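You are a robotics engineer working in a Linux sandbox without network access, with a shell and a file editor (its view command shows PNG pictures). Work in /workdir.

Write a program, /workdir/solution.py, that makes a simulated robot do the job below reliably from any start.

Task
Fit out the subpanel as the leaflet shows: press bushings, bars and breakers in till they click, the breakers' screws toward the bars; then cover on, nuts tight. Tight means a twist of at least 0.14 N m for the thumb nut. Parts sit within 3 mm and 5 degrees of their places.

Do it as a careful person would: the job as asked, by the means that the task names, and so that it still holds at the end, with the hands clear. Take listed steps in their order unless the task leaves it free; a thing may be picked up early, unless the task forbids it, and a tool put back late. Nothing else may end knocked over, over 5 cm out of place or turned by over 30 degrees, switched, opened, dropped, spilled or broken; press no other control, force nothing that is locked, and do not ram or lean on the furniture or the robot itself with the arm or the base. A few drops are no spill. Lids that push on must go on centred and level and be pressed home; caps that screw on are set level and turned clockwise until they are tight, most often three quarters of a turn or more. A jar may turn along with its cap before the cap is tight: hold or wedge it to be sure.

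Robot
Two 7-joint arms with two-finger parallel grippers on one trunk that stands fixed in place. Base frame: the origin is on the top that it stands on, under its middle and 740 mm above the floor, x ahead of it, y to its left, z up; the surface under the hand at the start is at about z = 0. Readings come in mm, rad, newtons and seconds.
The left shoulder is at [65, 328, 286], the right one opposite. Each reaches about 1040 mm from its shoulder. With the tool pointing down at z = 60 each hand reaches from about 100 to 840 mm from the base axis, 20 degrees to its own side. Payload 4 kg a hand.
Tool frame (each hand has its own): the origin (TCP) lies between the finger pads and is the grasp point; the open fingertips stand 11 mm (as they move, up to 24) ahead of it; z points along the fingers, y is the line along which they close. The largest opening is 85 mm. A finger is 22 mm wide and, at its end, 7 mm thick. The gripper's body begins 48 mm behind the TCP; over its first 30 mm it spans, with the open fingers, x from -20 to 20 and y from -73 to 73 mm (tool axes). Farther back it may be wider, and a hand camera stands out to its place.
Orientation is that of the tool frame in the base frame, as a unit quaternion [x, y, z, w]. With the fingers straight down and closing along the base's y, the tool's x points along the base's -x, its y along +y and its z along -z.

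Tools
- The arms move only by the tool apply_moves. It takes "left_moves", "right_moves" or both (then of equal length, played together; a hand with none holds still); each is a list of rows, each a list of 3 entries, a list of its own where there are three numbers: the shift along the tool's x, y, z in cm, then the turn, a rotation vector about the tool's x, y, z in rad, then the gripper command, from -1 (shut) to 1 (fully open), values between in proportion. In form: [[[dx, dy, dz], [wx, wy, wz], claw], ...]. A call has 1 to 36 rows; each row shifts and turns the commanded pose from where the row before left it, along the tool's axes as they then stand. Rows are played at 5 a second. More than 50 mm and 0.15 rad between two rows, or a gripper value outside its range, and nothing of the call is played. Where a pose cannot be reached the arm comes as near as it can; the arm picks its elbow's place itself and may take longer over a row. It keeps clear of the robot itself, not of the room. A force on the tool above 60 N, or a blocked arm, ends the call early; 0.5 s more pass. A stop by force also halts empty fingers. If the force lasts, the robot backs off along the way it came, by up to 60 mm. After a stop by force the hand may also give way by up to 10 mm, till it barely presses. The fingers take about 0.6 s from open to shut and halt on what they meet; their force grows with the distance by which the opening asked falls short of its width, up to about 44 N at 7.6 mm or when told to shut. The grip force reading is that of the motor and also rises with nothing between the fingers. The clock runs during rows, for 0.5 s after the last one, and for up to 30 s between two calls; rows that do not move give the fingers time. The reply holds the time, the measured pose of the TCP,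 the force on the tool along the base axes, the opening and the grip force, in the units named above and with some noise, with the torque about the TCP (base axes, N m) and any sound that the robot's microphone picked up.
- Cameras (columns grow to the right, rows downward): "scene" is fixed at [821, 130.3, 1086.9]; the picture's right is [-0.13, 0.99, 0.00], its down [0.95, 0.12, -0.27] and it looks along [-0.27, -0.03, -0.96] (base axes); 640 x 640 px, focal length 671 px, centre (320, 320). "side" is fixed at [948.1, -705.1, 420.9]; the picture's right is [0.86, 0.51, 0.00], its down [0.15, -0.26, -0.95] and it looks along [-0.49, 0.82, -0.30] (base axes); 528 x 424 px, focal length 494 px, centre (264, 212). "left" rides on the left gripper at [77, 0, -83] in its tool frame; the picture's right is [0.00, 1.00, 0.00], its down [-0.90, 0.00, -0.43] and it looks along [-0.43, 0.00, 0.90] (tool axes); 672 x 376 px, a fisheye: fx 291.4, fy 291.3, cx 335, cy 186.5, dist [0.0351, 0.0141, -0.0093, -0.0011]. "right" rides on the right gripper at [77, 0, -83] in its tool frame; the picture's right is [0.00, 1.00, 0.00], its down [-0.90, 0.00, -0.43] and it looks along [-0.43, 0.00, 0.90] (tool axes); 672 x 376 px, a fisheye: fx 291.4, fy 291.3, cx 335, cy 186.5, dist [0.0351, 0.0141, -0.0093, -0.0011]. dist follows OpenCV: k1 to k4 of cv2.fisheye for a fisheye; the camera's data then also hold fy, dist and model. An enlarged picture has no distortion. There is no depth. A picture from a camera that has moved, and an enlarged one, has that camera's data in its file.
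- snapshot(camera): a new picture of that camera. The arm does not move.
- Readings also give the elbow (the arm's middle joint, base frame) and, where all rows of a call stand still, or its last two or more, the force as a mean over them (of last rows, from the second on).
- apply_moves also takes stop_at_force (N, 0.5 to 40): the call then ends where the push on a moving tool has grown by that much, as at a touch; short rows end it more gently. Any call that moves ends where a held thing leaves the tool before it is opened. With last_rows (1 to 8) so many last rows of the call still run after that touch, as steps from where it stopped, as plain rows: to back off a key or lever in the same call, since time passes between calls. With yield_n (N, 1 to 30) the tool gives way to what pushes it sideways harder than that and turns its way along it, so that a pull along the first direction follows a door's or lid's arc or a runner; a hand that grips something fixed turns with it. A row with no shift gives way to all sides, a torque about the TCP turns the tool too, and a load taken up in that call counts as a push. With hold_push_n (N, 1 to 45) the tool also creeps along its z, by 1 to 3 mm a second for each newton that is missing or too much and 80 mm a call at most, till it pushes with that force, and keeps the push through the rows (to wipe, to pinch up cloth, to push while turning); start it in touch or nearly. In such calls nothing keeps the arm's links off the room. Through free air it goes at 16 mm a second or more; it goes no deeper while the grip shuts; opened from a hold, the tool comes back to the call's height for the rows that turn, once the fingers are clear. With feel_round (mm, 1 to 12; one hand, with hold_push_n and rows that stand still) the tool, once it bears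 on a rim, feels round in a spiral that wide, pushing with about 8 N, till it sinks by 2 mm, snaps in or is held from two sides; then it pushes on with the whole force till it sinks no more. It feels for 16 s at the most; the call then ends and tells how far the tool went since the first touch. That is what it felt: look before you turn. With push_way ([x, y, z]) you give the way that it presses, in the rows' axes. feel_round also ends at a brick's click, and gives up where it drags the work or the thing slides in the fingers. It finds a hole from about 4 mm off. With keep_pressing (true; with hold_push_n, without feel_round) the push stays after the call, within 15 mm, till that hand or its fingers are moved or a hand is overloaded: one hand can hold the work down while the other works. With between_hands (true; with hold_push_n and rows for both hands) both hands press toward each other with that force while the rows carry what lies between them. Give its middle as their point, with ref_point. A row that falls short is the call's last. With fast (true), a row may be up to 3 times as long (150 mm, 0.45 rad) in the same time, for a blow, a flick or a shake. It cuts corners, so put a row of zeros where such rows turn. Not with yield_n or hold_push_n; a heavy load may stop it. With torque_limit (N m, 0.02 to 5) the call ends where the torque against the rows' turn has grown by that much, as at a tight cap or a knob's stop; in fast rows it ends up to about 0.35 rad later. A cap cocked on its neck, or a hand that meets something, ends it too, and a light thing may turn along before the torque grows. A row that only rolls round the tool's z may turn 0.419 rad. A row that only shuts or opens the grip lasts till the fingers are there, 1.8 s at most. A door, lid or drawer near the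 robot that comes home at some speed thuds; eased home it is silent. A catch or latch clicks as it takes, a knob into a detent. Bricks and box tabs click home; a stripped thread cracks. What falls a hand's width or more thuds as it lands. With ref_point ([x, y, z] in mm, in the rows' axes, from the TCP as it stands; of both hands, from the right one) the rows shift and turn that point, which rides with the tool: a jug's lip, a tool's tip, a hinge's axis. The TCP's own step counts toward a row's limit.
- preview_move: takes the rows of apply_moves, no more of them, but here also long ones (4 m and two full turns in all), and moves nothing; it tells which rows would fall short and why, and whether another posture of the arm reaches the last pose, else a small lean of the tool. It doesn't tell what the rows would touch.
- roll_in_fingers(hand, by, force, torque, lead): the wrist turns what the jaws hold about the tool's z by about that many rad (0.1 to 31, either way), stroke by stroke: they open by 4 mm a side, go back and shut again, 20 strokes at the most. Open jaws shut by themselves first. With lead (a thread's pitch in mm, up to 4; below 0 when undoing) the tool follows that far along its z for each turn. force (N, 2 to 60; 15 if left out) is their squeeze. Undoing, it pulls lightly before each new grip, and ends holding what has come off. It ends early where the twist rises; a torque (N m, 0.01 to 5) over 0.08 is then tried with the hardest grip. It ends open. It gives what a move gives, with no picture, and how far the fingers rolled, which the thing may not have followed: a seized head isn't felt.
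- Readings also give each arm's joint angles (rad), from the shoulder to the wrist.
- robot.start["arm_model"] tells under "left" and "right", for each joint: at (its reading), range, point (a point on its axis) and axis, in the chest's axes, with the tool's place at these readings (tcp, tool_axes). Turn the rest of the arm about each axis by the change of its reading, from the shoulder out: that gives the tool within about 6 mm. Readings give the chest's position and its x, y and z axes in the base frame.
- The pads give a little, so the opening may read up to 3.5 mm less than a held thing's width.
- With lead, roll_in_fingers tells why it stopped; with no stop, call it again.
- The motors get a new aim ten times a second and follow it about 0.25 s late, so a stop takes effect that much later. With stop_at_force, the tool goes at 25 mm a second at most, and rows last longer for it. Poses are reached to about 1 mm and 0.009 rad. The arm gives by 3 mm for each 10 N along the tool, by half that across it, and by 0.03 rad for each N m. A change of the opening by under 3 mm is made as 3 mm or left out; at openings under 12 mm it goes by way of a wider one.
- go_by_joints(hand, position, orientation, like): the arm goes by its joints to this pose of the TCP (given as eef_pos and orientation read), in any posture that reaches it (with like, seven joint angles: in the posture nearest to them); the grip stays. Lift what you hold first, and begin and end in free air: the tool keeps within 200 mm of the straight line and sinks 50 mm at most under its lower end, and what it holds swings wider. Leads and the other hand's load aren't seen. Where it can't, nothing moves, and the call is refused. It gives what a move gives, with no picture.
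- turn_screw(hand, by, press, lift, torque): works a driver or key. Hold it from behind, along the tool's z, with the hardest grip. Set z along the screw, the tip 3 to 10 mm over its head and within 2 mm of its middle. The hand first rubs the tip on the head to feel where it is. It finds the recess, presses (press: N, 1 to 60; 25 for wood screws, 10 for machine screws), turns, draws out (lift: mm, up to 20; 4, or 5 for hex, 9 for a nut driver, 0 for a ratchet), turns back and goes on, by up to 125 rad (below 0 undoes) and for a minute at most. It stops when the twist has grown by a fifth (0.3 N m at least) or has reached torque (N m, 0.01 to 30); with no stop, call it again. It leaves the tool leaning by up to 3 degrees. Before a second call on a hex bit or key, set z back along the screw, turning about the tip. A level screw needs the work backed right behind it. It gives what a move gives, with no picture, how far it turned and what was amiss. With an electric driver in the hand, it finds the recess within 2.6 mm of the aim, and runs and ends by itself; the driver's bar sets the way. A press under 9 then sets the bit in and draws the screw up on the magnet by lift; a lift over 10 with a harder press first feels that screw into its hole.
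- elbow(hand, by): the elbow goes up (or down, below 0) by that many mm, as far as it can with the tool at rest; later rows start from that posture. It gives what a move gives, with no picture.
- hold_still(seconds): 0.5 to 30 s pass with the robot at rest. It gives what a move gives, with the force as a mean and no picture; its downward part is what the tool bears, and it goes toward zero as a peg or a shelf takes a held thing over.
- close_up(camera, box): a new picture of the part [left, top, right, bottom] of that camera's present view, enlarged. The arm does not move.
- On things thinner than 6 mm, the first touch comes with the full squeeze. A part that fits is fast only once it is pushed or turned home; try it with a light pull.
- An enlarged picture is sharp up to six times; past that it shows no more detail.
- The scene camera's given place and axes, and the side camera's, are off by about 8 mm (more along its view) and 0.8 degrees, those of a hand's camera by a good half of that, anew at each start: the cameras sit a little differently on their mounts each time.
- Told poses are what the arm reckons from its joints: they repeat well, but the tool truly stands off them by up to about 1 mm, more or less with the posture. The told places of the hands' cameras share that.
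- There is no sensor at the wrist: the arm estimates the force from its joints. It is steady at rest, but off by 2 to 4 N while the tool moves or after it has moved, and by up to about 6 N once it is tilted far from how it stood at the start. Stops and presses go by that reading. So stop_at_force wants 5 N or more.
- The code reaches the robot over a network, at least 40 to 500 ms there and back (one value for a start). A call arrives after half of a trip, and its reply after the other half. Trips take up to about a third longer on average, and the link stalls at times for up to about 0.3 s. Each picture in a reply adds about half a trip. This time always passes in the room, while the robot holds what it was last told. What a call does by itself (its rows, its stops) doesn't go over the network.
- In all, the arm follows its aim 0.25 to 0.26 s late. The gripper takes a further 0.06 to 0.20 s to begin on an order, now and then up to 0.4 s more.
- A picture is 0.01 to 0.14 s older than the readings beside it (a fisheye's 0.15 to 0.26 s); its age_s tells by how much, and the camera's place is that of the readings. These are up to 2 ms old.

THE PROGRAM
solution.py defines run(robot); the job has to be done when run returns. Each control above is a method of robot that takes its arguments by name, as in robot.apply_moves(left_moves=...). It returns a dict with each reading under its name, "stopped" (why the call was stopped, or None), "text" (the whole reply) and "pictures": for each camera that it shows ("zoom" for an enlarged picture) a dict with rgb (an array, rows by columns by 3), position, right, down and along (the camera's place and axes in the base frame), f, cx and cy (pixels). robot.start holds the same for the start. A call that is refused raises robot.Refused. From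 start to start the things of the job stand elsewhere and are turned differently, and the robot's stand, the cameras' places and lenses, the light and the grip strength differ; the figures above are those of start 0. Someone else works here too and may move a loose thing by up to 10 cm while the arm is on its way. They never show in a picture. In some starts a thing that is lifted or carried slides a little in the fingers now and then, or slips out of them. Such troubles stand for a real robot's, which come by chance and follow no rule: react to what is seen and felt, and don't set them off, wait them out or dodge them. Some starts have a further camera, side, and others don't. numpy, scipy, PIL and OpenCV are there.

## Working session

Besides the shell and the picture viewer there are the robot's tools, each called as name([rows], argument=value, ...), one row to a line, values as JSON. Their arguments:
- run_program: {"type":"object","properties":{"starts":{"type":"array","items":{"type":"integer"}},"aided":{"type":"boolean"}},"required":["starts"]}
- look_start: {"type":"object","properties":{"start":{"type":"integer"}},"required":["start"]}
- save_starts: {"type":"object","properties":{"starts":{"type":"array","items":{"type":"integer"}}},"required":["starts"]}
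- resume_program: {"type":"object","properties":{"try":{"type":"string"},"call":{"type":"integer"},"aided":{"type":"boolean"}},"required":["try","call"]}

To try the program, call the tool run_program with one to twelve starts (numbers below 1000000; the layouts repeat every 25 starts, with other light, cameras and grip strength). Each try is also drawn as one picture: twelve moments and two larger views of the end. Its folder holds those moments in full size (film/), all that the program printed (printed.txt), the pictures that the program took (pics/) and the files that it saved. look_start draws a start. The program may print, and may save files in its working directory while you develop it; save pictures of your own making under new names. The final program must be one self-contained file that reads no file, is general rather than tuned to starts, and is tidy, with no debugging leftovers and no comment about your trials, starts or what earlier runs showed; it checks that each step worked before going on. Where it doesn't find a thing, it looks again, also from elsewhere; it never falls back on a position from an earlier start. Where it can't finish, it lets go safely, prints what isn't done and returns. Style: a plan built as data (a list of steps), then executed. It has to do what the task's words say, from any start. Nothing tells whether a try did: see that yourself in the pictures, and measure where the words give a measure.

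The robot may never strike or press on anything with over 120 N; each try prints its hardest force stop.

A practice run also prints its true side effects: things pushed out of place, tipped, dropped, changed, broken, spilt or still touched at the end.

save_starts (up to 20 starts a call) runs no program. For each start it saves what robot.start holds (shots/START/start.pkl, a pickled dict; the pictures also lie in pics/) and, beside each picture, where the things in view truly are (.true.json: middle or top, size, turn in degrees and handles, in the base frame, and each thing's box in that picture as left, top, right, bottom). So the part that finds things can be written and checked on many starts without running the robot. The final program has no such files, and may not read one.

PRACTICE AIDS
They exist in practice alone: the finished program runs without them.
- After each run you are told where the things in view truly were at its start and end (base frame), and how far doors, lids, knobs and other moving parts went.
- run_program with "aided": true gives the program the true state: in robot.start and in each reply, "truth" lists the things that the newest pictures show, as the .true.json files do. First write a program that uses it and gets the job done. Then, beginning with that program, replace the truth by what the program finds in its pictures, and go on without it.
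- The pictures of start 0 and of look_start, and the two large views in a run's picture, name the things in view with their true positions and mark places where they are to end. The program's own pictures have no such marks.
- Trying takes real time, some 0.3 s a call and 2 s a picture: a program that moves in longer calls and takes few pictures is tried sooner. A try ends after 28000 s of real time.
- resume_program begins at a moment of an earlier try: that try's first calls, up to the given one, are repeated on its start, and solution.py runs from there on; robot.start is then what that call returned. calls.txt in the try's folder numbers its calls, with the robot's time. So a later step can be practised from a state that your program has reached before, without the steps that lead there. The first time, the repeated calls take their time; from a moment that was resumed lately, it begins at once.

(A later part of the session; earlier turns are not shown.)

```bash
cd /workdir/dev; cat src/f_finding.py src/g_world.py
```

```text
# ---------------------------------------------------------------- finding parts

HUES = {"red": (0, 0.5), "coral": (-33, 0.33), "orange": (-42, 0.45), "brass": (-75, 0.3),
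        "green": (-152, 0.2), "blue": (132, 0.28)}
SHADES = {"black": (-3, -0.35), "grey": (-0.7, 0.2), "white": (0, 2), "silver": (-0.6, 2),
          "dull": (-3, -0.1)}
LEANS = [turn(16 * DEG * (np.cos(way) * X + np.sin(way) * Y)) for way in np.arange(8) * np.pi / 4]
FAMILIES = sorted({kind.shape: [other for other in KINDS.values() if other.shape is kind.shape]
                   for kind in KINDS.values()}.values(), key=lambda kinds: -kinds[0].shape.radius)


@dataclass(eq=False)
class Part:
    kind: Kind
    frame: np.ndarray
    score: float = 0.0

    @property
    def middle(self):
        return carry(self.frame, self.kind.shape.middle)

    @property
    def corners(self):
        return carry(self.frame, self.kind.shape.corners)

    @property
    def blocks(self):
        return self.kind.shape.blocks(self.frame)

    @property
    def screen(self):
        return self.kind.shape, self.frame, 0.5

    def distance(self, other):
        return distances(self.blocks, other.blocks).min()


def likeness(colour, tones):
    """How well each tone matches the colour, from 0 to 1."""
    chroma = np.hypot(tones[:, 0], tones[:, 1])
    if colour in HUES:
        hue, least = HUES[colour]
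        off = np.angle((tones[:, 0] + 1j * tones[:, 1]) * np.exp(-1j * hue * DEG))
        return np.exp(-(off / (30 * DEG)) ** 4) / (1 + (0.75 * least / (chroma + 1e-6)) ** 6)
    low, high = SHADES[colour]
    off = np.maximum(0, np.maximum(low - tones[:, 2], tones[:, 2] - high))
    return np.exp(-(off / 0.4) ** 2) / (1 + (chroma / 0.25) ** 6)


def judged(kinds, frame, view, others):
    """A part of each of the kinds, which share one shape, scored by its edges and its colours."""
    shape = kinds[0].shape
    edges, count = agreement(shape, frame, view, others, 1.5 * shape.grain)
    edges *= min(1, 2.5 * count / (1 + len(shape.edges_seen_from(carry(inverse(frame), view.frame[:3, 3])))))
    labels, tones = patch_tones(view, shape, frame, others)
    parts = []
    for kind in kinds:
        score = edges
        for label, colour in kind.colours.items():
            found = np.sort(likeness(colour, tones[labels == label]))
            match = (found[len(found) // 3:].sum() + 0.25) / (len(found) - len(found) // 3 + 0.3)
            score *= 1 - (0.15 if label == "metal" else 0.6) * (1 - match)
        parts.append(Part(kind, frame, score))
    return parts


def family(kind):
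    return next(kinds for kinds in FAMILIES if kind in kinds)


def likeliest(parts, before):
    """The best of the parts, where one like the earlier sighting is given the benefit of the doubt."""
    return max(parts, key=lambda part: part.score * (1.2 if part.kind is before.kind else 1)
               * (1.1 if gap(part.frame, before.frame)[1] < 1 else 1))


def ranked(parts):
    return sorted(parts, key=lambda part: -part.score)


def levelled(kind, frame):
    """The frame tipped into the nearest of the kind's rests."""
    up = max((frame[:3, :3] @ rest[2] for rest, _ in kind.rests), key=lambda way: way[2])
    if kind.turns > 2 and abs(frame[2, 2]) < 0.7:
        up = unit(Z - frame[:3, 2] * frame[2, 2])
    middle = carry(frame, kind.shape.middle)
    return pose(middle, turn(swing_between(up, Z))) @ pose(-middle) @ frame


def clearance(kind, frame, floor):
    corners = carry(frame, kind.shape.corners)
    return (corners[:, 2] - floor(kind, corners)).min()


def grounded(kind, frame, view, floor):
    """The frame, slid along the line of sight until the thing rests on the floor."""
    sight = unit(carry(frame, kind.shape.middle) - view.frame[:3, 3])
    return shifted(frame, sight * clearance(kind, frame, floor) / -sight[2])


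def polished(kinds, frame, view, floor, others, lean):
    """Parts of these kinds, fitted from the frame on; `lean` tells how freely they may tilt."""
    kind, shape, close = kinds[0], kinds[0].shape, view.camera in HANDS

    def fitted(start, reaches):
        rise = 8
        if not close or clearance(kind, start, floor) < 4:
            start, rise = grounded(kind, start, view, floor), 0.3
        return fit(shape, start, view, np.multiply(reaches, shape.grain), (10, 10, rise, lean, lean, 0.2), others)

    frame, parts = fitted(fitted(frame, (4, 4, 3)), (3, 3, 2)), []
    for twin in [np.eye(4)] + [spin(Z * np.pi)] * ("metal" in kind.colours):
        parts += judged(kinds, fitted(frame @ twin, (2.5, 2, 1.5, 1.2)), view, others)
    for part in parts:
        part.score *= (1 - lean * (0.25 if close else 0.7)) * (0.85 if clearance(kind, part.frame, floor) > 4 else 1)
    return parts


def refined(kinds, rough, view, floor, others, reach=12):
    """Parts of these kinds that the view shows near a rough frame, the likeliest first."""
    kind, shape, close = kinds[0], kinds[0].shape, view.camera in HANDS
    middle, level = carry(rough, shape.middle), levelled(kind, rough)

    def starts(frame, tilts):
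        yaws = (0,) if kind.turns > 2 else np.array([-5, 0, 5]) * shape.grain / shape.radius
        turned = [pose(middle, tilt @ turn(Z * yaw)) @ pose(-middle) @ frame for tilt, yaw in product(tilts, yaws)]
        guesses = [moved for guess in turned for moved in nearer_and_farther(view, shape, guess, (-15, 0, 15) if close else (0,))]
        return [found for _, found in search(view, shape, guesses, pose(middle), reach, 1.5 * shape.grain, 1)]

    trials = [(frame, 0.002) for frame in starts(level, [UPRIGHT]) + [level] * close]
    if kind.leans or gap(level, rough)[1] > 0.05:
        trials += [(frame, 0.15) for frame in starts(level, LEANS) + starts(rough, [UPRIGHT]) + [rough] * close]
    return ranked(part for frame, lean in trials for part in polished(kinds, frame, view, floor, others, lean))


def sightings(kinds, areas, floor, others, count):
    """Likely parts of these kinds, the likeliest first.  An area is a view, a frame on the board and a reach."""
    kind, shape, peaks = kinds[0], kinds[0].shape, []
    for view, centre, reach in areas:
        place = np.r_[centre[:2, 3], floor(kind, centre[:3, 3])]
        guesses = [frame for rest, span in kind.rests[:None if kind.leans else 1]
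                   for frame in turned_about(shape, centre[:3, :3] @ rest, place, 6 * shape.grain / shape.radius, span)]
        plane = pose(carry(guesses[-1], shape.middle), centre[:3, :3])
        for score, frame in search(view, shape, guesses, plane, reach, 2 * shape.grain, count):
            peaks.append((score + max(part.score for part in judged(kinds, frame, view, others)), frame, view))
    chosen = []
    for _, frame, view in sorted(peaks, key=lambda peak: -peak[0]):
        middle = carry(frame, shape.middle)
        near = [other for other, _ in chosen if np.linalg.norm(carry(other, shape.middle) - middle) < 0.5 * shape.radius]
        if len(chosen) < count and len(near) < 2 + kind.leans:
            chosen.append((frame, view))
    return ranked(part for frame, view in chosen for part in refined(kinds, frame, view, floor, others))


def tumbled(kinds, windows, floor, others, count):
    """Parts of these kinds that lie in any way at all, the likeliest first.  A window is a view and a point."""
    kind, shape = kinds[0], kinds[0].shape
    peaks = [(score, frame, view) for view, centre in windows for score, frame in search_all_ways(view, shape, kind.turns > 2, centre)]
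    fitted = []
    for _, frame, view in sorted(peaks, key=lambda peak: -peak[0])[:12 * count]:
        spread = (10, 10, 8 if view.camera in HANDS else 1, 0.2, 0.2, 0.2)
        frame = fit(shape, frame, view, np.multiply((0.14, 0.1, 0.07), shape.radius), spread, others)
        fitted.append((max(part.score for part in judged(kinds, frame, view, others)), frame, view))
    chosen = []
    for _, frame, view in sorted(fitted, key=lambda each: -each[0]):
        if len(chosen) < count and all(gap(frame, other)[0] > 8 or gap(frame, other)[1] > 0.25 for other, _ in chosen):
            chosen.append((frame, view))
    starts = [(start, view) for frame, view in chosen
              for start in [grounded(kind, frame, view, floor)] + [frame] * (view.camera in HANDS)]
    return ranked(part for frame, view in starts for part in polished(kinds, frame, view, floor, others, 0.15))


def slid(shape, guesses, view, reach, count):
    """The guesses, slid across the line of sight to where they match best."""
    plane = pose(carry(guesses[0], shape.middle), view.frame[:3, :3] @ FINGERS_DOWN)
    return [frame for _, frame in search(view, shape, guesses, plane, reach, 0.8 * shape.grain ** 3, count)]


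def in_fingers(expected, tool, pads, view, own):
    """The part as the view shows it between the pads, where it may have slid and swivelled."""
    kind, shape = expected.kind, expected.kind.shape
    angles = (0, -0.1, 0.1, -0.2, 0.2, -0.35, 0.35) if kind.leans else (0,)
    guesses = [nudged(expected.frame, pads, np.r_[0 * Z, tool[:3, 1] * angle]) for angle in angles]
    side = 0.7 if own else 3
    spread = (5, side, 4, 0.02 * side, 0.15 if kind.leans else 0.04, 0.02 * side)
    starts = guesses[:3] + [frame for guess in guesses for frame in slid(shape, [guess], view, 12, 2)]
    _, frame = best_fit(shape, starts, view, (3, 3, 2, 2, 1.5, 1, 0.8), spread, expected=expected.frame, axes=tool[:3, :3])
    twins = [frame]
    if "metal" in kind.colours:
        twins.append(fit(shape, frame @ spin(Z * np.pi), view, (1.5, 1), spread, axes=tool[:3, :3]))
    return likeliest([part for twin in twins for part in judged(family(kind), twin, view, [])], expected)


def near_seat(kind, seat, view, others):
    """The part as the view shows it on or beside its seat."""
    starts = [seat] + slid(kind.shape, [seat], view, 12, 2)
    _, frame = best_fit(kind.shape, starts, view, (3, 3, 2, 2, 1.5, 1), (5, 5, 2, 0.05, 0.05, 0.05), others=others, expected=seat)
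    return judged([kind], frame, view, others)[0]
# ---------------------------------------------------------------- what is known of the bench

TILE = 118.0
NEAR_TILES = list(product((-270, -50, 170, 390), (-155, 70)))
FAR_TILES = [(x, y) for x, y in product((-490, -270, -50, 170, 390, 610), (-155, 70, 295)) if (x, y) not in NEAR_TILES]


class World:
    """The panel, the parts that are in it and the things that lie about."""

    def __init__(self, rig, cameras):
        self.rig, self.cameras = rig, cameras
        self.bench = self.panel = None
        self.loose, self.ghosts, self.seats = [], [], []
        stand = Shape(1e3).block(-65, 65, -65, 65, 0, 900)
        for x, y, _ in (arm.shoulder for arm in rig.arms.values()):
            stand.block(x - 50, x + 50, y - 50, y + 50, 0, 190)
        self.stand = stand.done().blocks(np.eye(4))

    def things(self, without=None):
        seated = [Part(kind, self.panel @ seat) for kind, seat in self.seats]
        return [Part(PANEL, self.panel)] + seated + [part for part in self.loose if part is not without]

    def screens(self, without=None):
        return [thing.screen for thing in self.things(without)]

    def obstacles(self, without=None):
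        """Blocks round everything; the bench is set a little lower, since fingertips work close above it."""
        if self.bench is None:
            return np.r_[self.stand, BENCH.blocks(pose(Z * 280))]
        blocks = [self.stand, BENCH.blocks(shifted(self.bench, -Z * 1.5))]
        for thing in self.things(without):
            blocks.append(thing.blocks)
            blocks[-1][:, 3:6] += 12 * (thing.kind.name == "leaflet")
        return np.concatenate(blocks)

    def floor(self, kind, points):
        """The height at which a thing of this kind would lie at each of the points."""
        x, y, _ = carry(inverse(self.bench), points).T
        covered = any(seated.name == "cover" for seated, _ in self.seats)
        within = RIM + 2 if covered else np.where(np.abs(y) < 38, SLOT_FLOOR, FLOOR)
        heights = BOARD_TOP + np.where((np.abs(x) < 122) & (np.abs(y) < 97), within, 12 * (kind.name == "cover"))
        return heights * ((np.abs(x) < 356) & (np.abs(y + 50) < 166) & (kind.name != "leaflet"))

    def missing(self, kind):
        return kind.count - sum(thing.kind is kind for thing in self.things())

    def admit(self, parts, least):
        """Takes on those of the parts that are likely enough, still missing and not within another thing."""
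        for part in parts:
            part.score *= 0.75 ** sum(np.linalg.norm(part.middle - ghost) < 15 for ghost in self.ghosts)
        for part in sorted(parts, key=lambda part: -part.score):
            if part.score > least and self.missing(part.kind) > 0 and all(
                    part.distance(thing) > -6 for thing in self.things() if part.kind.name != "leaflet"):
                self.loose.append(part)

    def find(self, families, areas, least, in_panel=False):
        """Searches the areas for what is missing of these families, large things first."""
        for kinds in families:
            kinds = [kind for kind in kinds if self.missing(kind) > 0]
            if kinds:
                chosen, screens = areas(kinds[0]), self.screens()
                for view, _, _ in chosen:
                    view.pass_over(screens[in_panel:] + [(edge, self.bench, 0) for edge in BENCH_EDGES])
                count = 4 + 3 * sum(map(self.missing, kinds)) + 16 * in_panel
                self.admit(sightings(kinds, chosen, self.floor, screens, count), least)

    def survey(self, wanted):
        """Brings the list of loose things up to date from the scene camera; the arms must be out of its way."""
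        overview = lru_cache(None)(self.cameras.overview)

        @lru_cache(None)
        def tile(x, y):
            return self.cameras.look("scene", carry(self.bench, rectangle(x, x, y, y, 20, -TILE - 47)))

        def view_of(kind, x, y):
            return overview() if kind.shape.radius > 80 else tile(x, y)

        def areas(tiles):
            return lambda kind: [(view_of(kind, x, y), self.bench @ pose((x, y, 0)), TILE) for x, y in (
                NEAR_TILES + FAR_TILES if kind.shape.radius > 80 else tiles)]

        earlier = []
        for part in self.loose:
            place = carry(inverse(self.bench), part.middle)[:2]
            view = view_of(part.kind, *min(NEAR_TILES + FAR_TILES, key=lambda centre: np.abs(place - centre).max()))
            earlier.append(self.checked(part, view))
        self.loose = []
        self.admit(earlier, 0.4)
        for least in (0.52, 0.42, 0.32):
            self.find(FAMILIES, areas(NEAR_TILES), least)
        if not any(part.kind is wanted and part.score > 0.42 for part in self.loose):
            doubtful = [part for part in self.loose if part.kind is wanted]
            self.loose = [part for part in self.loose if part.kind is not wanted]
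            self.find([[wanted]], areas(FAR_TILES), 0.42)
            self.find([[wanted]], lambda kind: [(view_of(kind, 0, 0), self.bench, TILE)], 0.42, True)
            self.admit(doubtful, 0)

    def checked(self, part, view):
        """The part with its score in a new scene picture; it keeps its frame unless it has shifted."""
        shape, screens = part.kind.shape, self.screens(part)
        if view.shows(part.corners + Z * 3, screens).mean() < 0.25:
            return part
        frame = fit(shape, part.frame, view, np.multiply((4, 3, 2, 2, 1.5), shape.grain), (4, 4, 0.5, 0.02, 0.02, 0.05), screens)
        seen = judged([part.kind], frame, view, screens)[0]
        if np.linalg.norm(seen.middle - part.middle) < 3:
            seen.frame = part.frame
        return seen

    def inspect(self, hand, target):
        """Measures the target and its neighbours with the hand's camera."""
        view = self.cameras.look(hand, ball(target.middle, target.kind.shape.radius + 45))
        neighbours = [part for part in self.loose if part is not target and part.kind.leans and part.distance(target) < 28]
        for part in [target] + neighbours:
            found = refined(family(part.kind), part.frame, view, self.floor, self.screens(part), 14 if part is target else 6)
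            best = likeliest(found, part)
            if best.score > (0.33 if part is target else 0.5):
                part.kind, part.frame, part.score = best.kind, best.frame, best.score
            elif part is target:
                self.forget(target)
                raise Trouble(f"the {target.kind.name} is not where it was seen")

    def forget(self, part):
        self.loose.remove(part)
        self.ghosts.append(part.middle)

    def measured(self, view, shape, frame, screens, spread):
        starts = [frame @ pose(step) for step in (0 * Z, *ball(0 * Z, 2.5)[[0, 1, 3, 4]])]
        return best_fit(shape, starts, view, (4, 3, 3, 2, 1.5, 1.5, 1, 1), spread, expected=frame, others=screens)

    def measure_panel(self, hand, held=()):
        """Sets the panel's frame to what this hand's camera shows."""
        view = self.cameras.look(hand, carry(self.panel, PANEL.shape.corners))
        score, frame = self.measured(view, PANEL.shape, self.panel, [*self.screens()[1:], *held], (5, 5, 2, 0.003, 0.003, 0.02))
        if score < 0.45:
            raise Trouble("the panel is not seen clearly")
        self.panel = frame

    def measure_stud(self, hand, place, held):
        """Sets the panel's frame by the cover that lies on it, and then by the stud at this place."""
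        lid, foot = pose(Z * RIM), pose(place)
        view = self.cameras.look(hand, ball(carry(self.panel, place), 90))
        score, cover = self.measured(view, KINDS["cover"].shape, self.panel @ lid, held, (3, 3, 1, 0.003, 0.003, 0.01))
        if score < 0.3:
            raise Trouble("the cover is not seen clearly")
        panel = cover @ inverse(lid)
        view = self.cameras.look(hand, ball(carry(panel, place), 25))
        stud = fit(STUD, panel @ foot, view, (1.5, 1.2, 1, 0.8, 0.8), (0.8, 0.8, 0.1, 0.001, 0.001, 0.001), held)
        self.panel = stud @ inverse(foot)
```

```bash
cd /workdir/dev; cat src/h_planning.py
```

```text
# ---------------------------------------------------------------- choosing grips

LOOK_BACK, HOVER, STANDOFF, STEEPEST = 90.0, 70.0, 50.0, 48 * DEG


@dataclass(eq=False)
class Grip:
    """The tool's frame in the frame of the part that it holds."""
    kind: Kind
    frame: np.ndarray
    width: float
    seats: bool
    cost: float = 0.0
    measured: bool = False

    def hand(self, tool, wider=0.0):
        return hand_shape(round(min(85, self.width + wider), 1)).blocks(tool)

    def part(self, tool):
        return Part(self.kind, tool @ inverse(self.frame))

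    def body(self, tool):
        return np.r_[self.hand(tool), self.part(tool).blocks]


@lru_cache(None)
def grips(kind):
    """Every way to take a part of this kind without touching it elsewhere."""
    found, solid = [], kind.shape.blocks(np.eye(4))
    for clamp, step, side, back in product(kind.clamps, range(24), (1, -1), (0, 2.5, 5)):
        approach = turn(clamp.axis * step * 15 * DEG) @ (X if clamp.axis[2] else -Z)
        place = clamp.centre + approach * (clamp.depth - back - fingertip(clamp.width))
        frame = pose(place, np.c_[np.cross(side * clamp.axis, approach), side * clamp.axis, approach])
        cost = 0.4 * back + 0.3 * min(step % 6, -step % 6) + 0.12 * abs(clamp.centre[0]) * clamp.seats
        grip = Grip(kind, frame, clamp.width, clamp.seats, cost)
        if distances(grip.hand(frame, 2), solid, 1).min() > -0.3:
            found.append(grip)
    return found


@dataclass(eq=False)
class Move:
    """Where a hand is to go with a grip, and how wide it opens there."""
    cost: float
    hand: str
    tool: np.ndarray
    grip: Grip
    wider: float = 0.0
    part: Part = None
    taker: Grip = None

    @property
    def opening(self):
        return min(85.0, self.grip.width + self.wider)


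def cheapest(options, judge, enough, limit=np.inf):
    """The best of the first `enough` feasible moves; an option is a least cost and the judge's arguments."""
    moves = []
    for least, *arguments in sorted(options, key=lambda option: option[0]):
        if least >= limit or len(moves) == enough:
            break
        move = judge(*arguments)
        if move:
            move.cost += least
            moves.append(move)
            limit = min(limit, move.cost)
    return min(moves, key=lambda move: move.cost, default=None)


@lru_cache(None)
def takers(grip):
    """The seating grips that another hand can take while this one holds, each with its cost."""
    given, found = np.concatenate([grip.hand(grip.frame)] + [grip.hand(backed(grip.frame, back), 12) for back in (0, 25)]), []
    for taker in grips(grip.kind):
        if taker.seats and taker.frame[2, 2] < -0.9 and taker.frame[:3, 2] @ grip.frame[:3, 2] < 0.55:
            room = distances(given, taker.hand(taker.frame), 10).min()
            for back in (0, 25, STANDOFF):
                if room > 2.5:
                    room = min(room, distances(grip.hand(grip.frame), taker.hand(backed(taker.frame, back), 14), 10).min())
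            if room > 2.5:
                found.append((taker.cost + 6 * tilt_of(taker.frame) + tightness(room, 10), taker))
    return found


def tightness(room, wanted):
    return 3 * max(0.0, 1 - room / wanted) ** 2


class Planner:
    """Plans how a part gets to its seat, for the bench as it now stands.  `failures` are tool frames to avoid."""

    def __init__(self, rig, world, step, failures):
        self.rig, self.world, self.step, self.failures = rig, world, step, failures
        self.obstacles = world.obstacles()
        self.seating, self.handing, self.setting_down, self.free_spots = (
            lru_cache(None)(method) for method in (self.seating, self.handing, self.setting_down, self.free_spots))

    def strain(self, hand, *tools):
        """The cost of the arm's postures for these frames, the first of which is where it works."""
        arm, slack, room = self.rig.arms[hand], 1.0, 30.0
        for tool in tools:
            angles = arm.posture(tool)
            if angles is None:
                return None
            slack, room = min(slack, arm.slack(angles)), min(room, arm.room(angles, self.obstacles))
            if slack < 0.12 or room < 6:
                return None
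        failed = sum(distance < 15 and angle < 0.4 for distance, angle in (gap(tools[0], tool) for tool in self.failures))
        return tightness(slack, 0.6) + 2 * tightness(room, 30) + 3 * failed ** 2

    def detour(self, hand, tool):
        distance, angle = gap(self.rig.tool(hand), tool)
        return 0.001 * distance + 0.15 * angle + 0.6 * (distance > 130 or angle > 0.2)

    def lowering(self, hand, grip, tool, least):
        """The move that brings a held part straight down to the tool's frame and lets it go, or None."""
        for wider in (10, 6):
            stations = [grip.hand(shifted(tool, Z * up), more) for up in (0, 15, 35) for more in (0, wider)]
            room = distances(np.concatenate(stations), self.obstacles, 4).min()
            if room > (1.5 if wider > 6 else least):
                strain = self.strain(hand, tool, shifted(tool, Z * HOVER))
                return None if strain is None else Move(strain + tightness(room, 4), hand, tool, grip, wider)
        return None

    def seating(self, hand, grip):
        if not grip.seats or grip.kind is not self.step.kind or tilt_of(grip.frame) > self.step.steepest:
            return None
        tools = [self.world.panel @ self.step.seat @ same @ grip.frame for same in grip.kind.symmetries]
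        return cheapest([(6 * tilt_of(tool) + self.detour(hand, tool), tool) for tool in tools],
                        lambda tool: self.lowering(hand, grip, tool, -2.0 if grip.measured else 0.5), 6)

    def handing(self, hand, grip):
        """The move that offers the part to the other hand, which can then seat it; or None."""
        def judge(taker):
            seating = self.seating(OTHER[hand], taker)
            move = self.meeting(hand, grip, taker) if seating else None
            if move:
                move.cost += seating.cost - 6 * tilt_of(taker.frame)
            return move

        return cheapest(takers(grip), judge, 4) if grip.kind is self.step.kind else None

    def meeting(self, hand, grip, taker):
        """Where two hands with these grips can meet, low over the board and beside the panel."""
        across = unit(grip.frame[:3, 2] - taker.frame[:3, 2])
        down = unit(grip.frame[:3, 2] + taker.frame[:3, 2] + 1e-3 * np.cross(across, taker.frame[:3, 1]))
        down = unit(down - across * (down @ across))

        def judge(place, yaw):
            way = turn(Z * yaw) @ Y * -SIDE[hand]
            frame = pose(place, np.c_[-Z, way, np.cross(-Z, way)] @ np.c_[down, across, np.cross(down, across)].T)
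            giver, receiver = (frame @ pose(-grip.kind.shape.middle) @ each.frame for each in (grip, taker))
            if distances(np.r_[grip.body(giver), taker.hand(receiver, 14)], self.obstacles, 20).min() < 20:
                return None
            strains = (self.strain(hand, giver, backed(giver, 70)), self.strain(OTHER[hand], receiver, backed(receiver, STANDOFF)))
            return None if None in strains else Move(sum(strains), hand, giver, grip, 12, taker=taker)

        places = [(cost + rise / 100, carry(self.world.bench, (x, y, 120 + rise))) for rise in (0, 50) for cost, x, y in (
            (0, 230, -70), (0.2, 230, 30), (0.3, -240, -40), (0.6, 60, -160), (0.7, -80, -160), (2, 0, 0))]
        return cheapest([(cost + abs(yaw), place, yaw) for cost, place in places for yaw in (0, -0.45, 0.45)], judge, 3, 3.0)

    def free_spots(self, kind):
        """Places on the board with room all round and within easy reach, each with its cost."""
        spots = np.array(list(product(np.arange(-310, 311, 20), np.arange(-170, 71, 20), [0])), float)
        spots, half = carry(self.world.bench, spots), 0.75 * kind.shape.radius
        cubes = np.c_[spots + Z * 35, np.tile([half, half, 30, *self.world.bench[:3, :3].ravel()], (len(spots), 1))]
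        rooms = distances(cubes, np.r_[self.world.stand, self.obstacles[len(self.world.stand) + len(BENCH.boxes):]], 45)
        reaches = np.min([np.linalg.norm((spots - arm.shoulder)[:, :2], axis=1) for arm in self.rig.arms.values()], 0)
        costs = [tightness(room, 40) + max(0, abs(reach - 480) - 110) / 30 for room, reach in zip(rooms, reaches)]
        chosen = []
        for k in np.argsort(costs):
            if rooms[k] > 4 and all(np.linalg.norm(spots[k] - spot) > 70 for _, spot in chosen):
                chosen.append((costs[k], spots[k]))
        return chosen[:8]

    def setting_down(self, hand, grip):
        """The move that lays the part on a free spot, upright if the grip allows it; or None."""
        kind, options = grip.kind, []
        for (number, (rest, _)), (cost, spot) in product(enumerate(kind.rests), self.free_spots(kind)):
            for frame in turned_about(kind.shape, rest, spot, 30 * DEG):
                tool = frame @ grip.frame
                if tilt_of(tool) < STEEPEST:
                    options.append((cost + 3 * bool(number) + tilt_of(tool) + self.detour(hand, tool), tool))
        return cheapest(options, lambda tool: self.lowering(hand, grip, tool, 1.0), 3)

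    def sequels(self, grip):
        """The ways to go on from a grip, each with its least cost."""
        ways = [(16, self.setting_down)]
        if grip.kind is self.step.kind:
            ways.append((4, self.handing))
            if grip.seats and tilt_of(grip.frame) <= self.step.steepest:
                ways.append((2 * tilt_of(grip.frame), self.seating))
        return ways

    def picking(self, parts, hands=HANDS):
        """The best move to take one of the parts, or None."""
        around = {part: self.world.obstacles(part) for part in parts}
        screens = {part: self.world.screens(part) for part in parts}

        @lru_cache(None)
        def access(part, grip, same):
            """The cost of getting the fingers to the grip and how much wider they open for it; or None."""
            tool = part.frame @ part.kind.symmetries[same] @ grip.frame
            if distances(grip.hand(tool, 9), around[part], 1).min() < 0.7:
                return None
            rooms = {wider: distances(np.concatenate([grip.hand(tool)] + [
                grip.hand(backed(tool, back), wider) for back in (0, 18, 45, LOOK_BACK)]), around[part], 5).min() for wider in (16, 9)}
            cost, wider = min((tightness(room, 5) + (wider < 16), wider) for wider, room in rooms.items())
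            eye, top = carry(backed(tool, LOOK_BACK), (77, 0, -83)), part.corners + Z * 3
            hidden = np.any([shape.hides(frame, eye, top) for shape, frame, _ in screens[part]], 0).mean()
            return (cost + 3 * hidden, wider) if rooms[wider] > 0.7 else None

        def judge(part, grip, same, hand, tool, sequel):
            way_in = access(part, grip, same)
            strain = way_in and self.strain(hand, tool, backed(tool, LOOK_BACK), shifted(tool, Z * 80))
            after = None if strain is None else sequel(hand, grip)
            return after and Move(way_in[0] + strain + after.cost, hand, tool, grip, way_in[1], part)

        options = []
        for part in parts:
            for same, grip in product(range(max(1, part.kind.turns // 2)), grips(part.kind)):
                tool = part.frame @ part.kind.symmetries[same] @ grip.frame
                if tilt_of(tool) < STEEPEST:
                    cost = grip.cost + 2 * tilt_of(tool) + 8 * max(0, 0.55 - part.score)
                    options += [(cost + least + self.detour(hand, tool), part, grip, same, hand, tool, sequel)
                                for hand, (least, sequel) in product(hands, self.sequels(grip))]
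        return cheapest(options, judge, 60)

    def next_pick(self):
        """A part for the step, or else one that is in the way of it."""
        wanted = [part for part in self.world.loose if part.kind is self.step.kind]
        if not wanted:
            raise Trouble(f"no {self.step.kind.name} is seen")
        move = self.picking(wanted) or self.picking(
            [part for part in self.world.loose if part.kind.clamps and part.kind.shape.radius < 80
             and part not in wanted and min(map(part.distance, wanted)) < 25])
        if move is None:
            raise Trouble(f"no {self.step.kind.name} can be taken")
        return move
```

```bash
cd /workdir/dev; cat src/i_job.py
```

```text
# ---------------------------------------------------------------- doing the job

ATTEMPTS, NUT_TWIST, NUT_PITCH, NUT_TRAVEL = 10, 0.25, 0.8, 4.2
PROBES = [0 * Z] + [circle(0, 0, radius, 0, 8)[k] for radius in (1.7, 3.4) for k in (0, 4, 2, 6, 1, 5, 3, 7)]


class Job:
    def __init__(self, robot):
        self.rig = Rig(robot)
        self.cameras = Cameras(self.rig)
        self.world = World(self.rig, self.cameras)
        self.held, self.failures, self.step = {}, [], None

    def planner(self):
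        return Planner(self.rig, self.world, self.step, self.failures)

    # ---- getting about

    def move(self, hand, goal, opening=None):
        width = round(max(self.rig.width(hand), opening or 0))
        body = self.held[hand].body if hand in self.held else hand_shape(width).blocks
        self.rig.travel(hand, goal, body, np.r_[self.world.obstacles(), self.rig.blocks(OTHER[hand])], opening)

    def rise(self, hand, by):
        self.rig.sure(self.rig.go(hand, shifted(self.rig.aims[hand], Z * by), step=25))

    def park(self, hand):
        bearing, arm = SIDE[hand] * 65 * DEG, self.rig.arms[hand]
        goal = fingers_down(np.r_[arm.shoulder[:2], HIGH] + turn(Z * bearing) @ X * 430, bearing)
        if self.rig.joints(hand)[1] < -0.2 and self.world.bench is None:
            self.rise(hand, HIGH + 30 - self.rig.tool(hand)[2, 3])
            self.rig.sure(self.rig.by_joints(hand, goal, arm.posture(goal)))
        if gap(self.rig.tool(hand), goal)[0] > 20:
            self.move(hand, goal)

    def get_ready(self):
        """Finds the panel, and corrects the three cameras' places by it."""
        for hand in HANDS:
            self.rise(hand, HIGH - self.rig.tool(hand)[2, 3])
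            self.park(hand)
        view, centre = self.cameras.overview(), np.array([450, 0, BOARD_TOP])
        peaks = search(view, PANEL.shape, turned_about(PANEL.shape, UPRIGHT, centre, 4 * DEG), pose(centre + Z * 25), 300, 3, 6)
        frames = [fit(PANEL.shape, frame, view, (8, 6, 5, 4, 3, 3, 3), (30, 30, 0.1, 0.01, 0.01, 0.2)) for _, frame in peaks]
        rough = max((judged([PANEL], frame, view, [])[0] for frame in frames), key=lambda part: part.score).frame

        def sighting(camera):
            picture = self.cameras.look(camera, carry(rough, PANEL.shape.corners))
            score, frame = sight_panel(picture, rough)
            if score < 0.5:
                raise Trouble(f"the {camera} camera does not show the panel clearly")
            return picture.told, frame

        for camera in self.cameras.mounts:
            self.cameras.mounts[camera] = np.eye(4)
        (told, seen), panels = sighting("scene"), []
        low = np.r_[self.world.stand, BENCH.blocks(shifted(rough, Z * 100))]
        for hand in HANDS:
            bearing = heading(rough[:3, 3] - self.rig.arms[hand].shoulder)
            tools = [self.cameras.aim(hand, rough[:3, 3] + Z * 25, 270, turn(Z * (bearing + SIDE[hand] * yaw * DEG))
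                                      @ turn(Y * lean * DEG) @ fingers_down(0 * Z, 0)[:3, :3])
                     for yaw, lean in ((70, 0), (0, -22), (-70, 0))]
            self.move(hand, shifted(tools[0], Z * (HIGH - tools[0][2, 3])))
            found, pads = [], []
            for tool in tools:
                self.rig.travel(hand, tool, hand_shape(85).blocks, low)
                found.append(sighting(hand))
                view = self.cameras.look(hand, carry(self.rig.tool(hand), ball(PADS.middle, 65) * [0.4, 1, 0.4]))
                score, frame = sight_pads(view, self.rig.tool(hand))
                pads += [(view.told, frame, self.rig.tool(hand))] * bool(score > 0.6)
            if not pads:
                raise Trouble(f"the {hand} camera does not show its fingers clearly")
            panels.append(self.cameras.align(hand, found, pads))
            self.rise(hand, HIGH - self.rig.tool(hand)[2, 3])
            self.park(hand)
        panel = pose(np.mean(panels, 0)[:3, 3], turn(Z * heading(np.mean(panels, 0)[:3, 0])))
        self.cameras.mounts["scene"] = inverse(told) @ panel @ inverse(seen) @ told
        self.world.panel, self.world.bench = panel, shifted(panel, Z * (BOARD_TOP - panel[2, 3]))

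    # ---- taking, passing on and letting go

    def holds(self, hand, grip):
        return self.rig.asked[hand] == 0 and -4.5 < self.rig.width(hand) - grip.width < 2.5

    def close_on(self, hand, grip, tool, opening, start):
        """Goes in from `start` mm back, feeling for anything in the way, and shuts the fingers."""
        self.rig.sure(self.rig.go(hand, backed(tool, start), opening))
        self.rig.settle(hand, backed(tool, start))
        stopped = self.rig.go(hand, tool, step=5, stop_at_force=10)["stopped"]
        if gap(self.rig.tool(hand), tool)[0] > 3:
            self.failures.append(tool)
            self.rig.go(hand, backed(tool, start), step=25)
            raise Trouble(f"the {hand} hand did not get to the {grip.kind.name}: {stopped}")
        self.rig.grip(hand, 0)
        if not self.holds(hand, grip):
            width = self.rig.width(hand)
            self.failures.append(tool)
            self.rig.grip(hand, opening)
            self.rig.go(hand, backed(tool, start), step=25)
            raise Trouble(f"the {hand} hand shut to {width} mm, not on the {grip.kind.name}")
        self.held[hand] = grip

    def pick(self, move):
        hand, part = move.hand, move.part
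        for _ in range(3):
            self.failures.append(move.tool)
            self.move(hand, backed(move.tool, LOOK_BACK), move.opening)
            self.world.inspect(hand, part)
            self.failures.pop()
            move = self.planner().picking([part], [hand])
            if move is None:
                raise Trouble(f"the {part.kind.name} lies otherwise than it seemed")
            distance, angle = gap(self.rig.tool(hand), backed(move.tool, LOOK_BACK))
            if distance < 30 and angle < 0.3:
                break
        self.move(hand, backed(move.tool, LOOK_BACK), move.opening)
        try:
            self.close_on(hand, move.grip, move.tool, move.opening, 30)
        finally:
            self.world.loose.remove(part)
        self.rise(hand, max(30, 100 - part.corners[:, 2].min()))
        return hand

    def examine(self, hand, holder):
        """Measures with one hand's camera how the part sits in the holder's fingers."""
        grip, tool = self.held[holder], self.rig.tool(holder)
        if not self.holds(holder, grip):
            raise Trouble(f"the {grip.kind.name} has left the {holder} hand")
        expected = grip.part(tool)
        view = self.cameras.look(hand, np.r_[expected.corners, ball(expected.middle, grip.kind.shape.radius + 8)])
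        seen = in_fingers(expected, tool, carry(tool, Z * (fingertip(grip.width) - 5)), view, hand == holder)
        if seen.score < 0.25:
            raise Trouble(f"the {grip.kind.name} is not seen in the {holder} hand")
        self.held[holder] = Grip(seen.kind, inverse(seen.frame) @ tool, grip.width, grip.seats, measured=True)
        return seen

    def hand_over(self, move):
        giver, taker = move.hand, OTHER[move.hand]
        self.move(giver, move.tool)
        for _ in range(2):
            tool = self.held[giver].part(self.rig.tool(giver)).frame @ move.taker.frame
            self.move(taker, backed(tool, STANDOFF), min(85, move.taker.width + 14))
            part = self.examine(taker, giver)
            distance, angle = gap(tool, part.frame @ move.taker.frame)
            if part.kind is not move.taker.kind or angle > 1:
                self.park(taker)
                return giver
            if distance < 5 and angle < 0.1:
                break
        tool = part.frame @ move.taker.frame
        if distances(move.taker.hand(tool, 14), self.rig.blocks(giver)).min() < 1:
            raise Trouble(f"the {part.kind.name} has slid too far to be passed on")
        self.close_on(taker, move.taker, tool, min(85, move.taker.width + 14), 30)
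        del self.held[giver]
        self.rig.grip(giver, move.opening)
        self.rig.sure(self.rig.go(giver, backed(self.rig.tool(giver), 70), step=25))
        self.park(giver)
        return taker

    def lower(self, hand, tool, beyond):
        """Goes down to the tool's frame and beyond until something is felt; gives the height left."""
        self.rig.go(hand, shifted(tool, -Z * beyond), step=2.5, stop_at_force=7)
        if not self.holds(hand, self.held[hand]):
            raise Trouble(f"the {self.held[hand].kind.name} has left the {hand} hand")
        return self.rig.tool(hand)[2, 3] - tool[2, 3]

    def let_go(self, hand, opening):
        for _ in range(3):
            if self.rig.force(hand)[2] > 8:
                self.rise(hand, (self.rig.force(hand)[2] - 4) / STIFFNESS)
        part = self.held.pop(hand).part(self.rig.tool(hand))
        self.rig.grip(hand, opening)
        part.score = 0.6
        self.world.loose.append(part)
        return part

    def set_down(self, hand):
        move = self.planner().setting_down(hand, self.held[hand])
        if move is None:
            raise Trouble(f"there is no room to lay the {self.held[hand].kind.name} down")
        self.move(hand, shifted(move.tool, Z * HOVER))
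        self.rig.sure(self.rig.go(hand, shifted(move.tool, Z * 25)))
        self.lower(hand, move.tool, 10)
        self.let_go(hand, move.opening)
        self.rise(hand, LOOK_BACK)

    # ---- putting in

    def hover(self, hand):
        """Measures the held part and its seat from just above; gives the move that seats it."""
        for _ in range(3):
            move = self.planner().seating(hand, self.held[hand])
            if move:
                self.move(hand, shifted(move.tool, Z * HOVER))
                self.examine(hand, hand)
                self.step.sight(self, hand)
                move = self.planner().seating(hand, self.held[hand])
            if move and gap(self.rig.tool(hand), move.tool)[1] < 0.3:
                return move
        raise Trouble(f"the {self.step.kind.name} sits badly in the {hand} hand")

    def probe(self, hand, tool):
        """Touches down at the tool's frame, then all round it while the part stands on the rim of its seat."""
        clicks, touches = self.rig.clicks, []

        def touch(offset):
            target = shifted(tool, self.world.panel[:3, :3] @ offset)
            if touches:
                self.rise(hand, 3)
            self.rig.sure(self.rig.go(hand, shifted(target, Z * (self.rig.aims[hand] - tool)[2, 3])))
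            return self.lower(hand, target, 6) - self.step.touch

        for offset in PROBES:
            height = touch(offset)
            touches.append((height + 0.15 * np.linalg.norm(offset), offset))
            if self.rig.clicks > clicks or height < max(1.8, np.median([each for each, _ in touches]) - 2.5):
                return True
        return touch(min(touches, key=lambda each: each[0])[1]) < 4

    def bring_home(self, hand):
        """Lowers the held part into its seat; gives the move that has it there."""
        for _ in range(3):
            move = self.hover(hand)
            beside = shifted(move.tool, self.world.panel[:3, :3] @ self.step.aside + Z * self.step.above)
            self.rig.sure(self.rig.go(hand, shifted(beside, Z * (HOVER - self.step.above))))
            if not self.rig.go(hand, beside, step=5, stop_at_force=10)["stopped"]:
                drift = (self.rig.tool(hand) - beside)[:3, 3] * [1, 1, 0]
                if self.probe(hand, shifted(move.tool, -drift)):
                    return move
            self.rise(hand, HOVER - (self.rig.tool(hand) - move.tool)[2, 3])
        self.failures.append(move.tool)
        raise Trouble(f"the {self.step.kind.name} does not go into its place")

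    def sight_open_panel(self, hand):
        self.world.measure_panel(hand, [self.held[hand].part(self.rig.tool(hand)).screen])

    def sight_nothing(self, hand):
        """The cover hides the panel, which this hand has measured just before."""

    def sight_stud(self, hand):
        self.world.measure_stud(hand, self.step.place, [self.held[hand].part(self.rig.tool(hand)).screen])

    def in_place(self, hand, part):
        """Whether the hand's camera shows the part on the step's seat."""
        seat = self.world.panel @ self.step.seat
        view = self.cameras.look(hand, ball(part.middle, part.kind.shape.radius + 15))
        seen = near_seat(part.kind, seat, view, self.world.screens(part)[1:])
        distance, angle = gap(seen.frame, seat)
        if seen.score > 0.3:
            part.frame = seen.frame
        return seen.score > 0.25 and distance < 3.5 and angle < 5 * DEG

    def press_from_above(self, hand, yaw):
        """Presses on the part with the tips of the shut fingers until it clicks."""
        top = carry(self.world.panel @ self.step.seat, self.step.top)
        tool, clicks = fingers_down(top + Z * fingertip(0), yaw), self.rig.clicks
        self.rig.grip(hand, 0)
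        self.rig.sure(self.rig.go(hand, shifted(tool, Z * 15)))
        self.rig.go(hand, shifted(tool, -Z * 5), step=2.5, stop_at_force=7)
        for force in (30, 45):
            if self.rig.clicks == clicks:
                self.rig.push(hand, force)
        while self.rig.clicks == clicks and 35 < self.rig.force(hand)[2] < 52 and self.rig.aims[hand][2, 3] > tool[2, 3] - 30:
            self.rig.go(hand, shifted(self.rig.aims[hand], -Z * 1.5))
        self.rig.go(hand, shifted(tool, Z * HOVER), step=20)

    def press_in(self, hand):
        """Presses the part until it clicks: in the grip first, then with shut fingers from above."""
        clicks = self.rig.clicks
        move = self.bring_home(hand)
        for force in self.step.forces:
            if self.rig.clicks == clicks:
                self.rig.push(hand, force)
        part = self.let_go(hand, move.opening)
        self.rise(hand, HOVER)
        if self.rig.clicks == clicks and self.in_place(hand, part):
            self.press_from_above(hand, heading(move.tool[:3, 0]))
        if self.rig.clicks == clicks:
            raise Trouble(f"the {part.kind.name} did not click")
        return part

    def lay_on(self, hand):
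        move = self.bring_home(hand)
        self.rig.push(hand, 10)
        part = self.let_go(hand, move.opening)
        self.rise(hand, HOVER + 40)
        if not self.in_place(hand, part):
            raise Trouble("the cover does not lie flat on the panel")
        return part

    def screw_on(self, hand):
        self.bring_home(hand)
        self.rig.push(hand, 5)
        nut, tight = self.held.pop(hand).part(self.rig.tool(hand)), False
        self.world.loose.append(nut)
        for _ in range(6):
            if not tight:
                reply = self.rig.call("roll_in_fingers", hand=hand, by=24, force=20, torque=NUT_TWIST, lead=NUT_PITCH)
                tight = "twist" in (reply["stopped"] or "") and reply["fingers rolled"] < 1
        self.rig.asked[hand] = self.rig.width(hand)
        self.rise(hand, HOVER)
        if not (self.in_place(hand, nut) and tight):
            raise Trouble("the nut is not tight on the cover")
        return nut

    # ---- one step of the plan

    def advance(self):
        """Brings the step nearer to its end; tells whether it is done."""
        if not self.held:
            for hand in HANDS:
                self.park(hand)
            self.world.survey(self.step.kind)
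            move = self.planner().next_pick()
            if move.part.kind.name == "cover":
                self.move(move.hand, shifted(self.planner().seating(move.hand, move.grip).tool, Z * 130))
                self.world.measure_panel(move.hand)
            self.pick(move)
        hand, grip = next(iter(self.held.items()))
        planner = self.planner()
        if planner.seating(hand, grip):
            self.world.loose.remove(self.step.action(self, hand))
            self.world.seats.append((self.step.kind, self.step.seat))
            return True
        if planner.handing(hand, grip):
            self.hand_over(planner.handing(hand, grip))
        else:
            self.set_down(hand)
        return False

    def recover(self):
        """Lays down what is still held and takes the hands clear."""
        for hand in sorted(HANDS, key=lambda hand: hand in self.held):
            if hand in self.held and not self.holds(hand, self.held[hand]):
                del self.held[hand]
            if self.rig.tool(hand)[2, 3] < 170:
                self.rig.go(hand, shifted(self.rig.tool(hand), Z * 60), step=20)
            if hand in self.held:
                self.set_down(hand)
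            self.park(hand)

    def fit_part(self, step):
        if step is not self.step:
            self.step, self.failures = step, []
        if not any(self.advance() for _ in range(10)):
            raise Trouble(f"the {step.kind.name} cannot be brought upright")

    def persist(self, name, action):
        """Tries an action until it works, tidying up after each failure; tells whether it did."""
        for attempt in range(ATTEMPTS):
            try:
                if attempt:
                    self.recover()
                action()
                return True
            except Trouble as trouble:
                print(f"{name}: {trouble}")
        return False


# ---------------------------------------------------------------- the plan

@dataclass(eq=False)
class Step:
    """One part to go to its place, which is given in the panel's frame."""
    name: str
    kind: Kind
    place: tuple
    action: callable = Job.press_in
    sight: callable = Job.sight_open_panel
    above: float = 12.0
    touch: float = 1.7
    aside: tuple = (0, 0, 0)
    top: tuple = (0, 0, 0)
    forces: tuple = (15, 25, 35, 45)
    steepest: float = 32 * DEG

    @property
    def seat(self):
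        return pose(self.place)


SLOTS = [("60 A", 1.5), ("20 A", 3), ("15 A", 4), ("15 A", 5), ("30 A", 6), ("20 A", 7), ("15 A", 8)]
PLAN = [
    *(Step(f"bushing {number}", KINDS["bushing"], (x, y, 2.0), top=(0, 0, 16), forces=(15, 25))
      for number, (x, y) in enumerate(HOLES, 1)),
    *(Step(name, KINDS[name], (x, y, FLOOR), top=(0, 0, 21), forces=(15, 25, 35, 42)) for name, (x, y) in HOLDERS.items()),
    *(Step(f"{rating} breaker in slot {int(slot)}", KINDS[f"{rating} breaker"], (slot_x(slot), 0, SLOT_FLOOR),
           aside=(2.5, 0, 0), top=(0, -9, 58), steepest=20 * DEG) for rating, slot in SLOTS),
    Step("cover", KINDS["cover"], (0, 0, RIM), Job.lay_on, Job.sight_nothing, above=26, touch=0, steepest=8 * DEG),
    *(Step(f"thumb nut {number}", KINDS["nut"], (x, y, RIM + 2), Job.screw_on, Job.sight_stud, above=18,
           touch=NUT_TRAVEL, steepest=5 * DEG) for number, (x, y) in enumerate(STUDS, 1)),
]


def run(robot):
    job = Job(robot)
    left = list(PLAN)
    if job.persist("getting ready", job.get_ready):
        while left and job.persist(left[0].name, partial(job.fit_part, left[0])):
            left.pop(0)
    job.persist("taking the hands clear", job.recover)
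    print("Not done: " + ", ".join(step.name for step in left) if left else "The subpanel is fitted out.")
```

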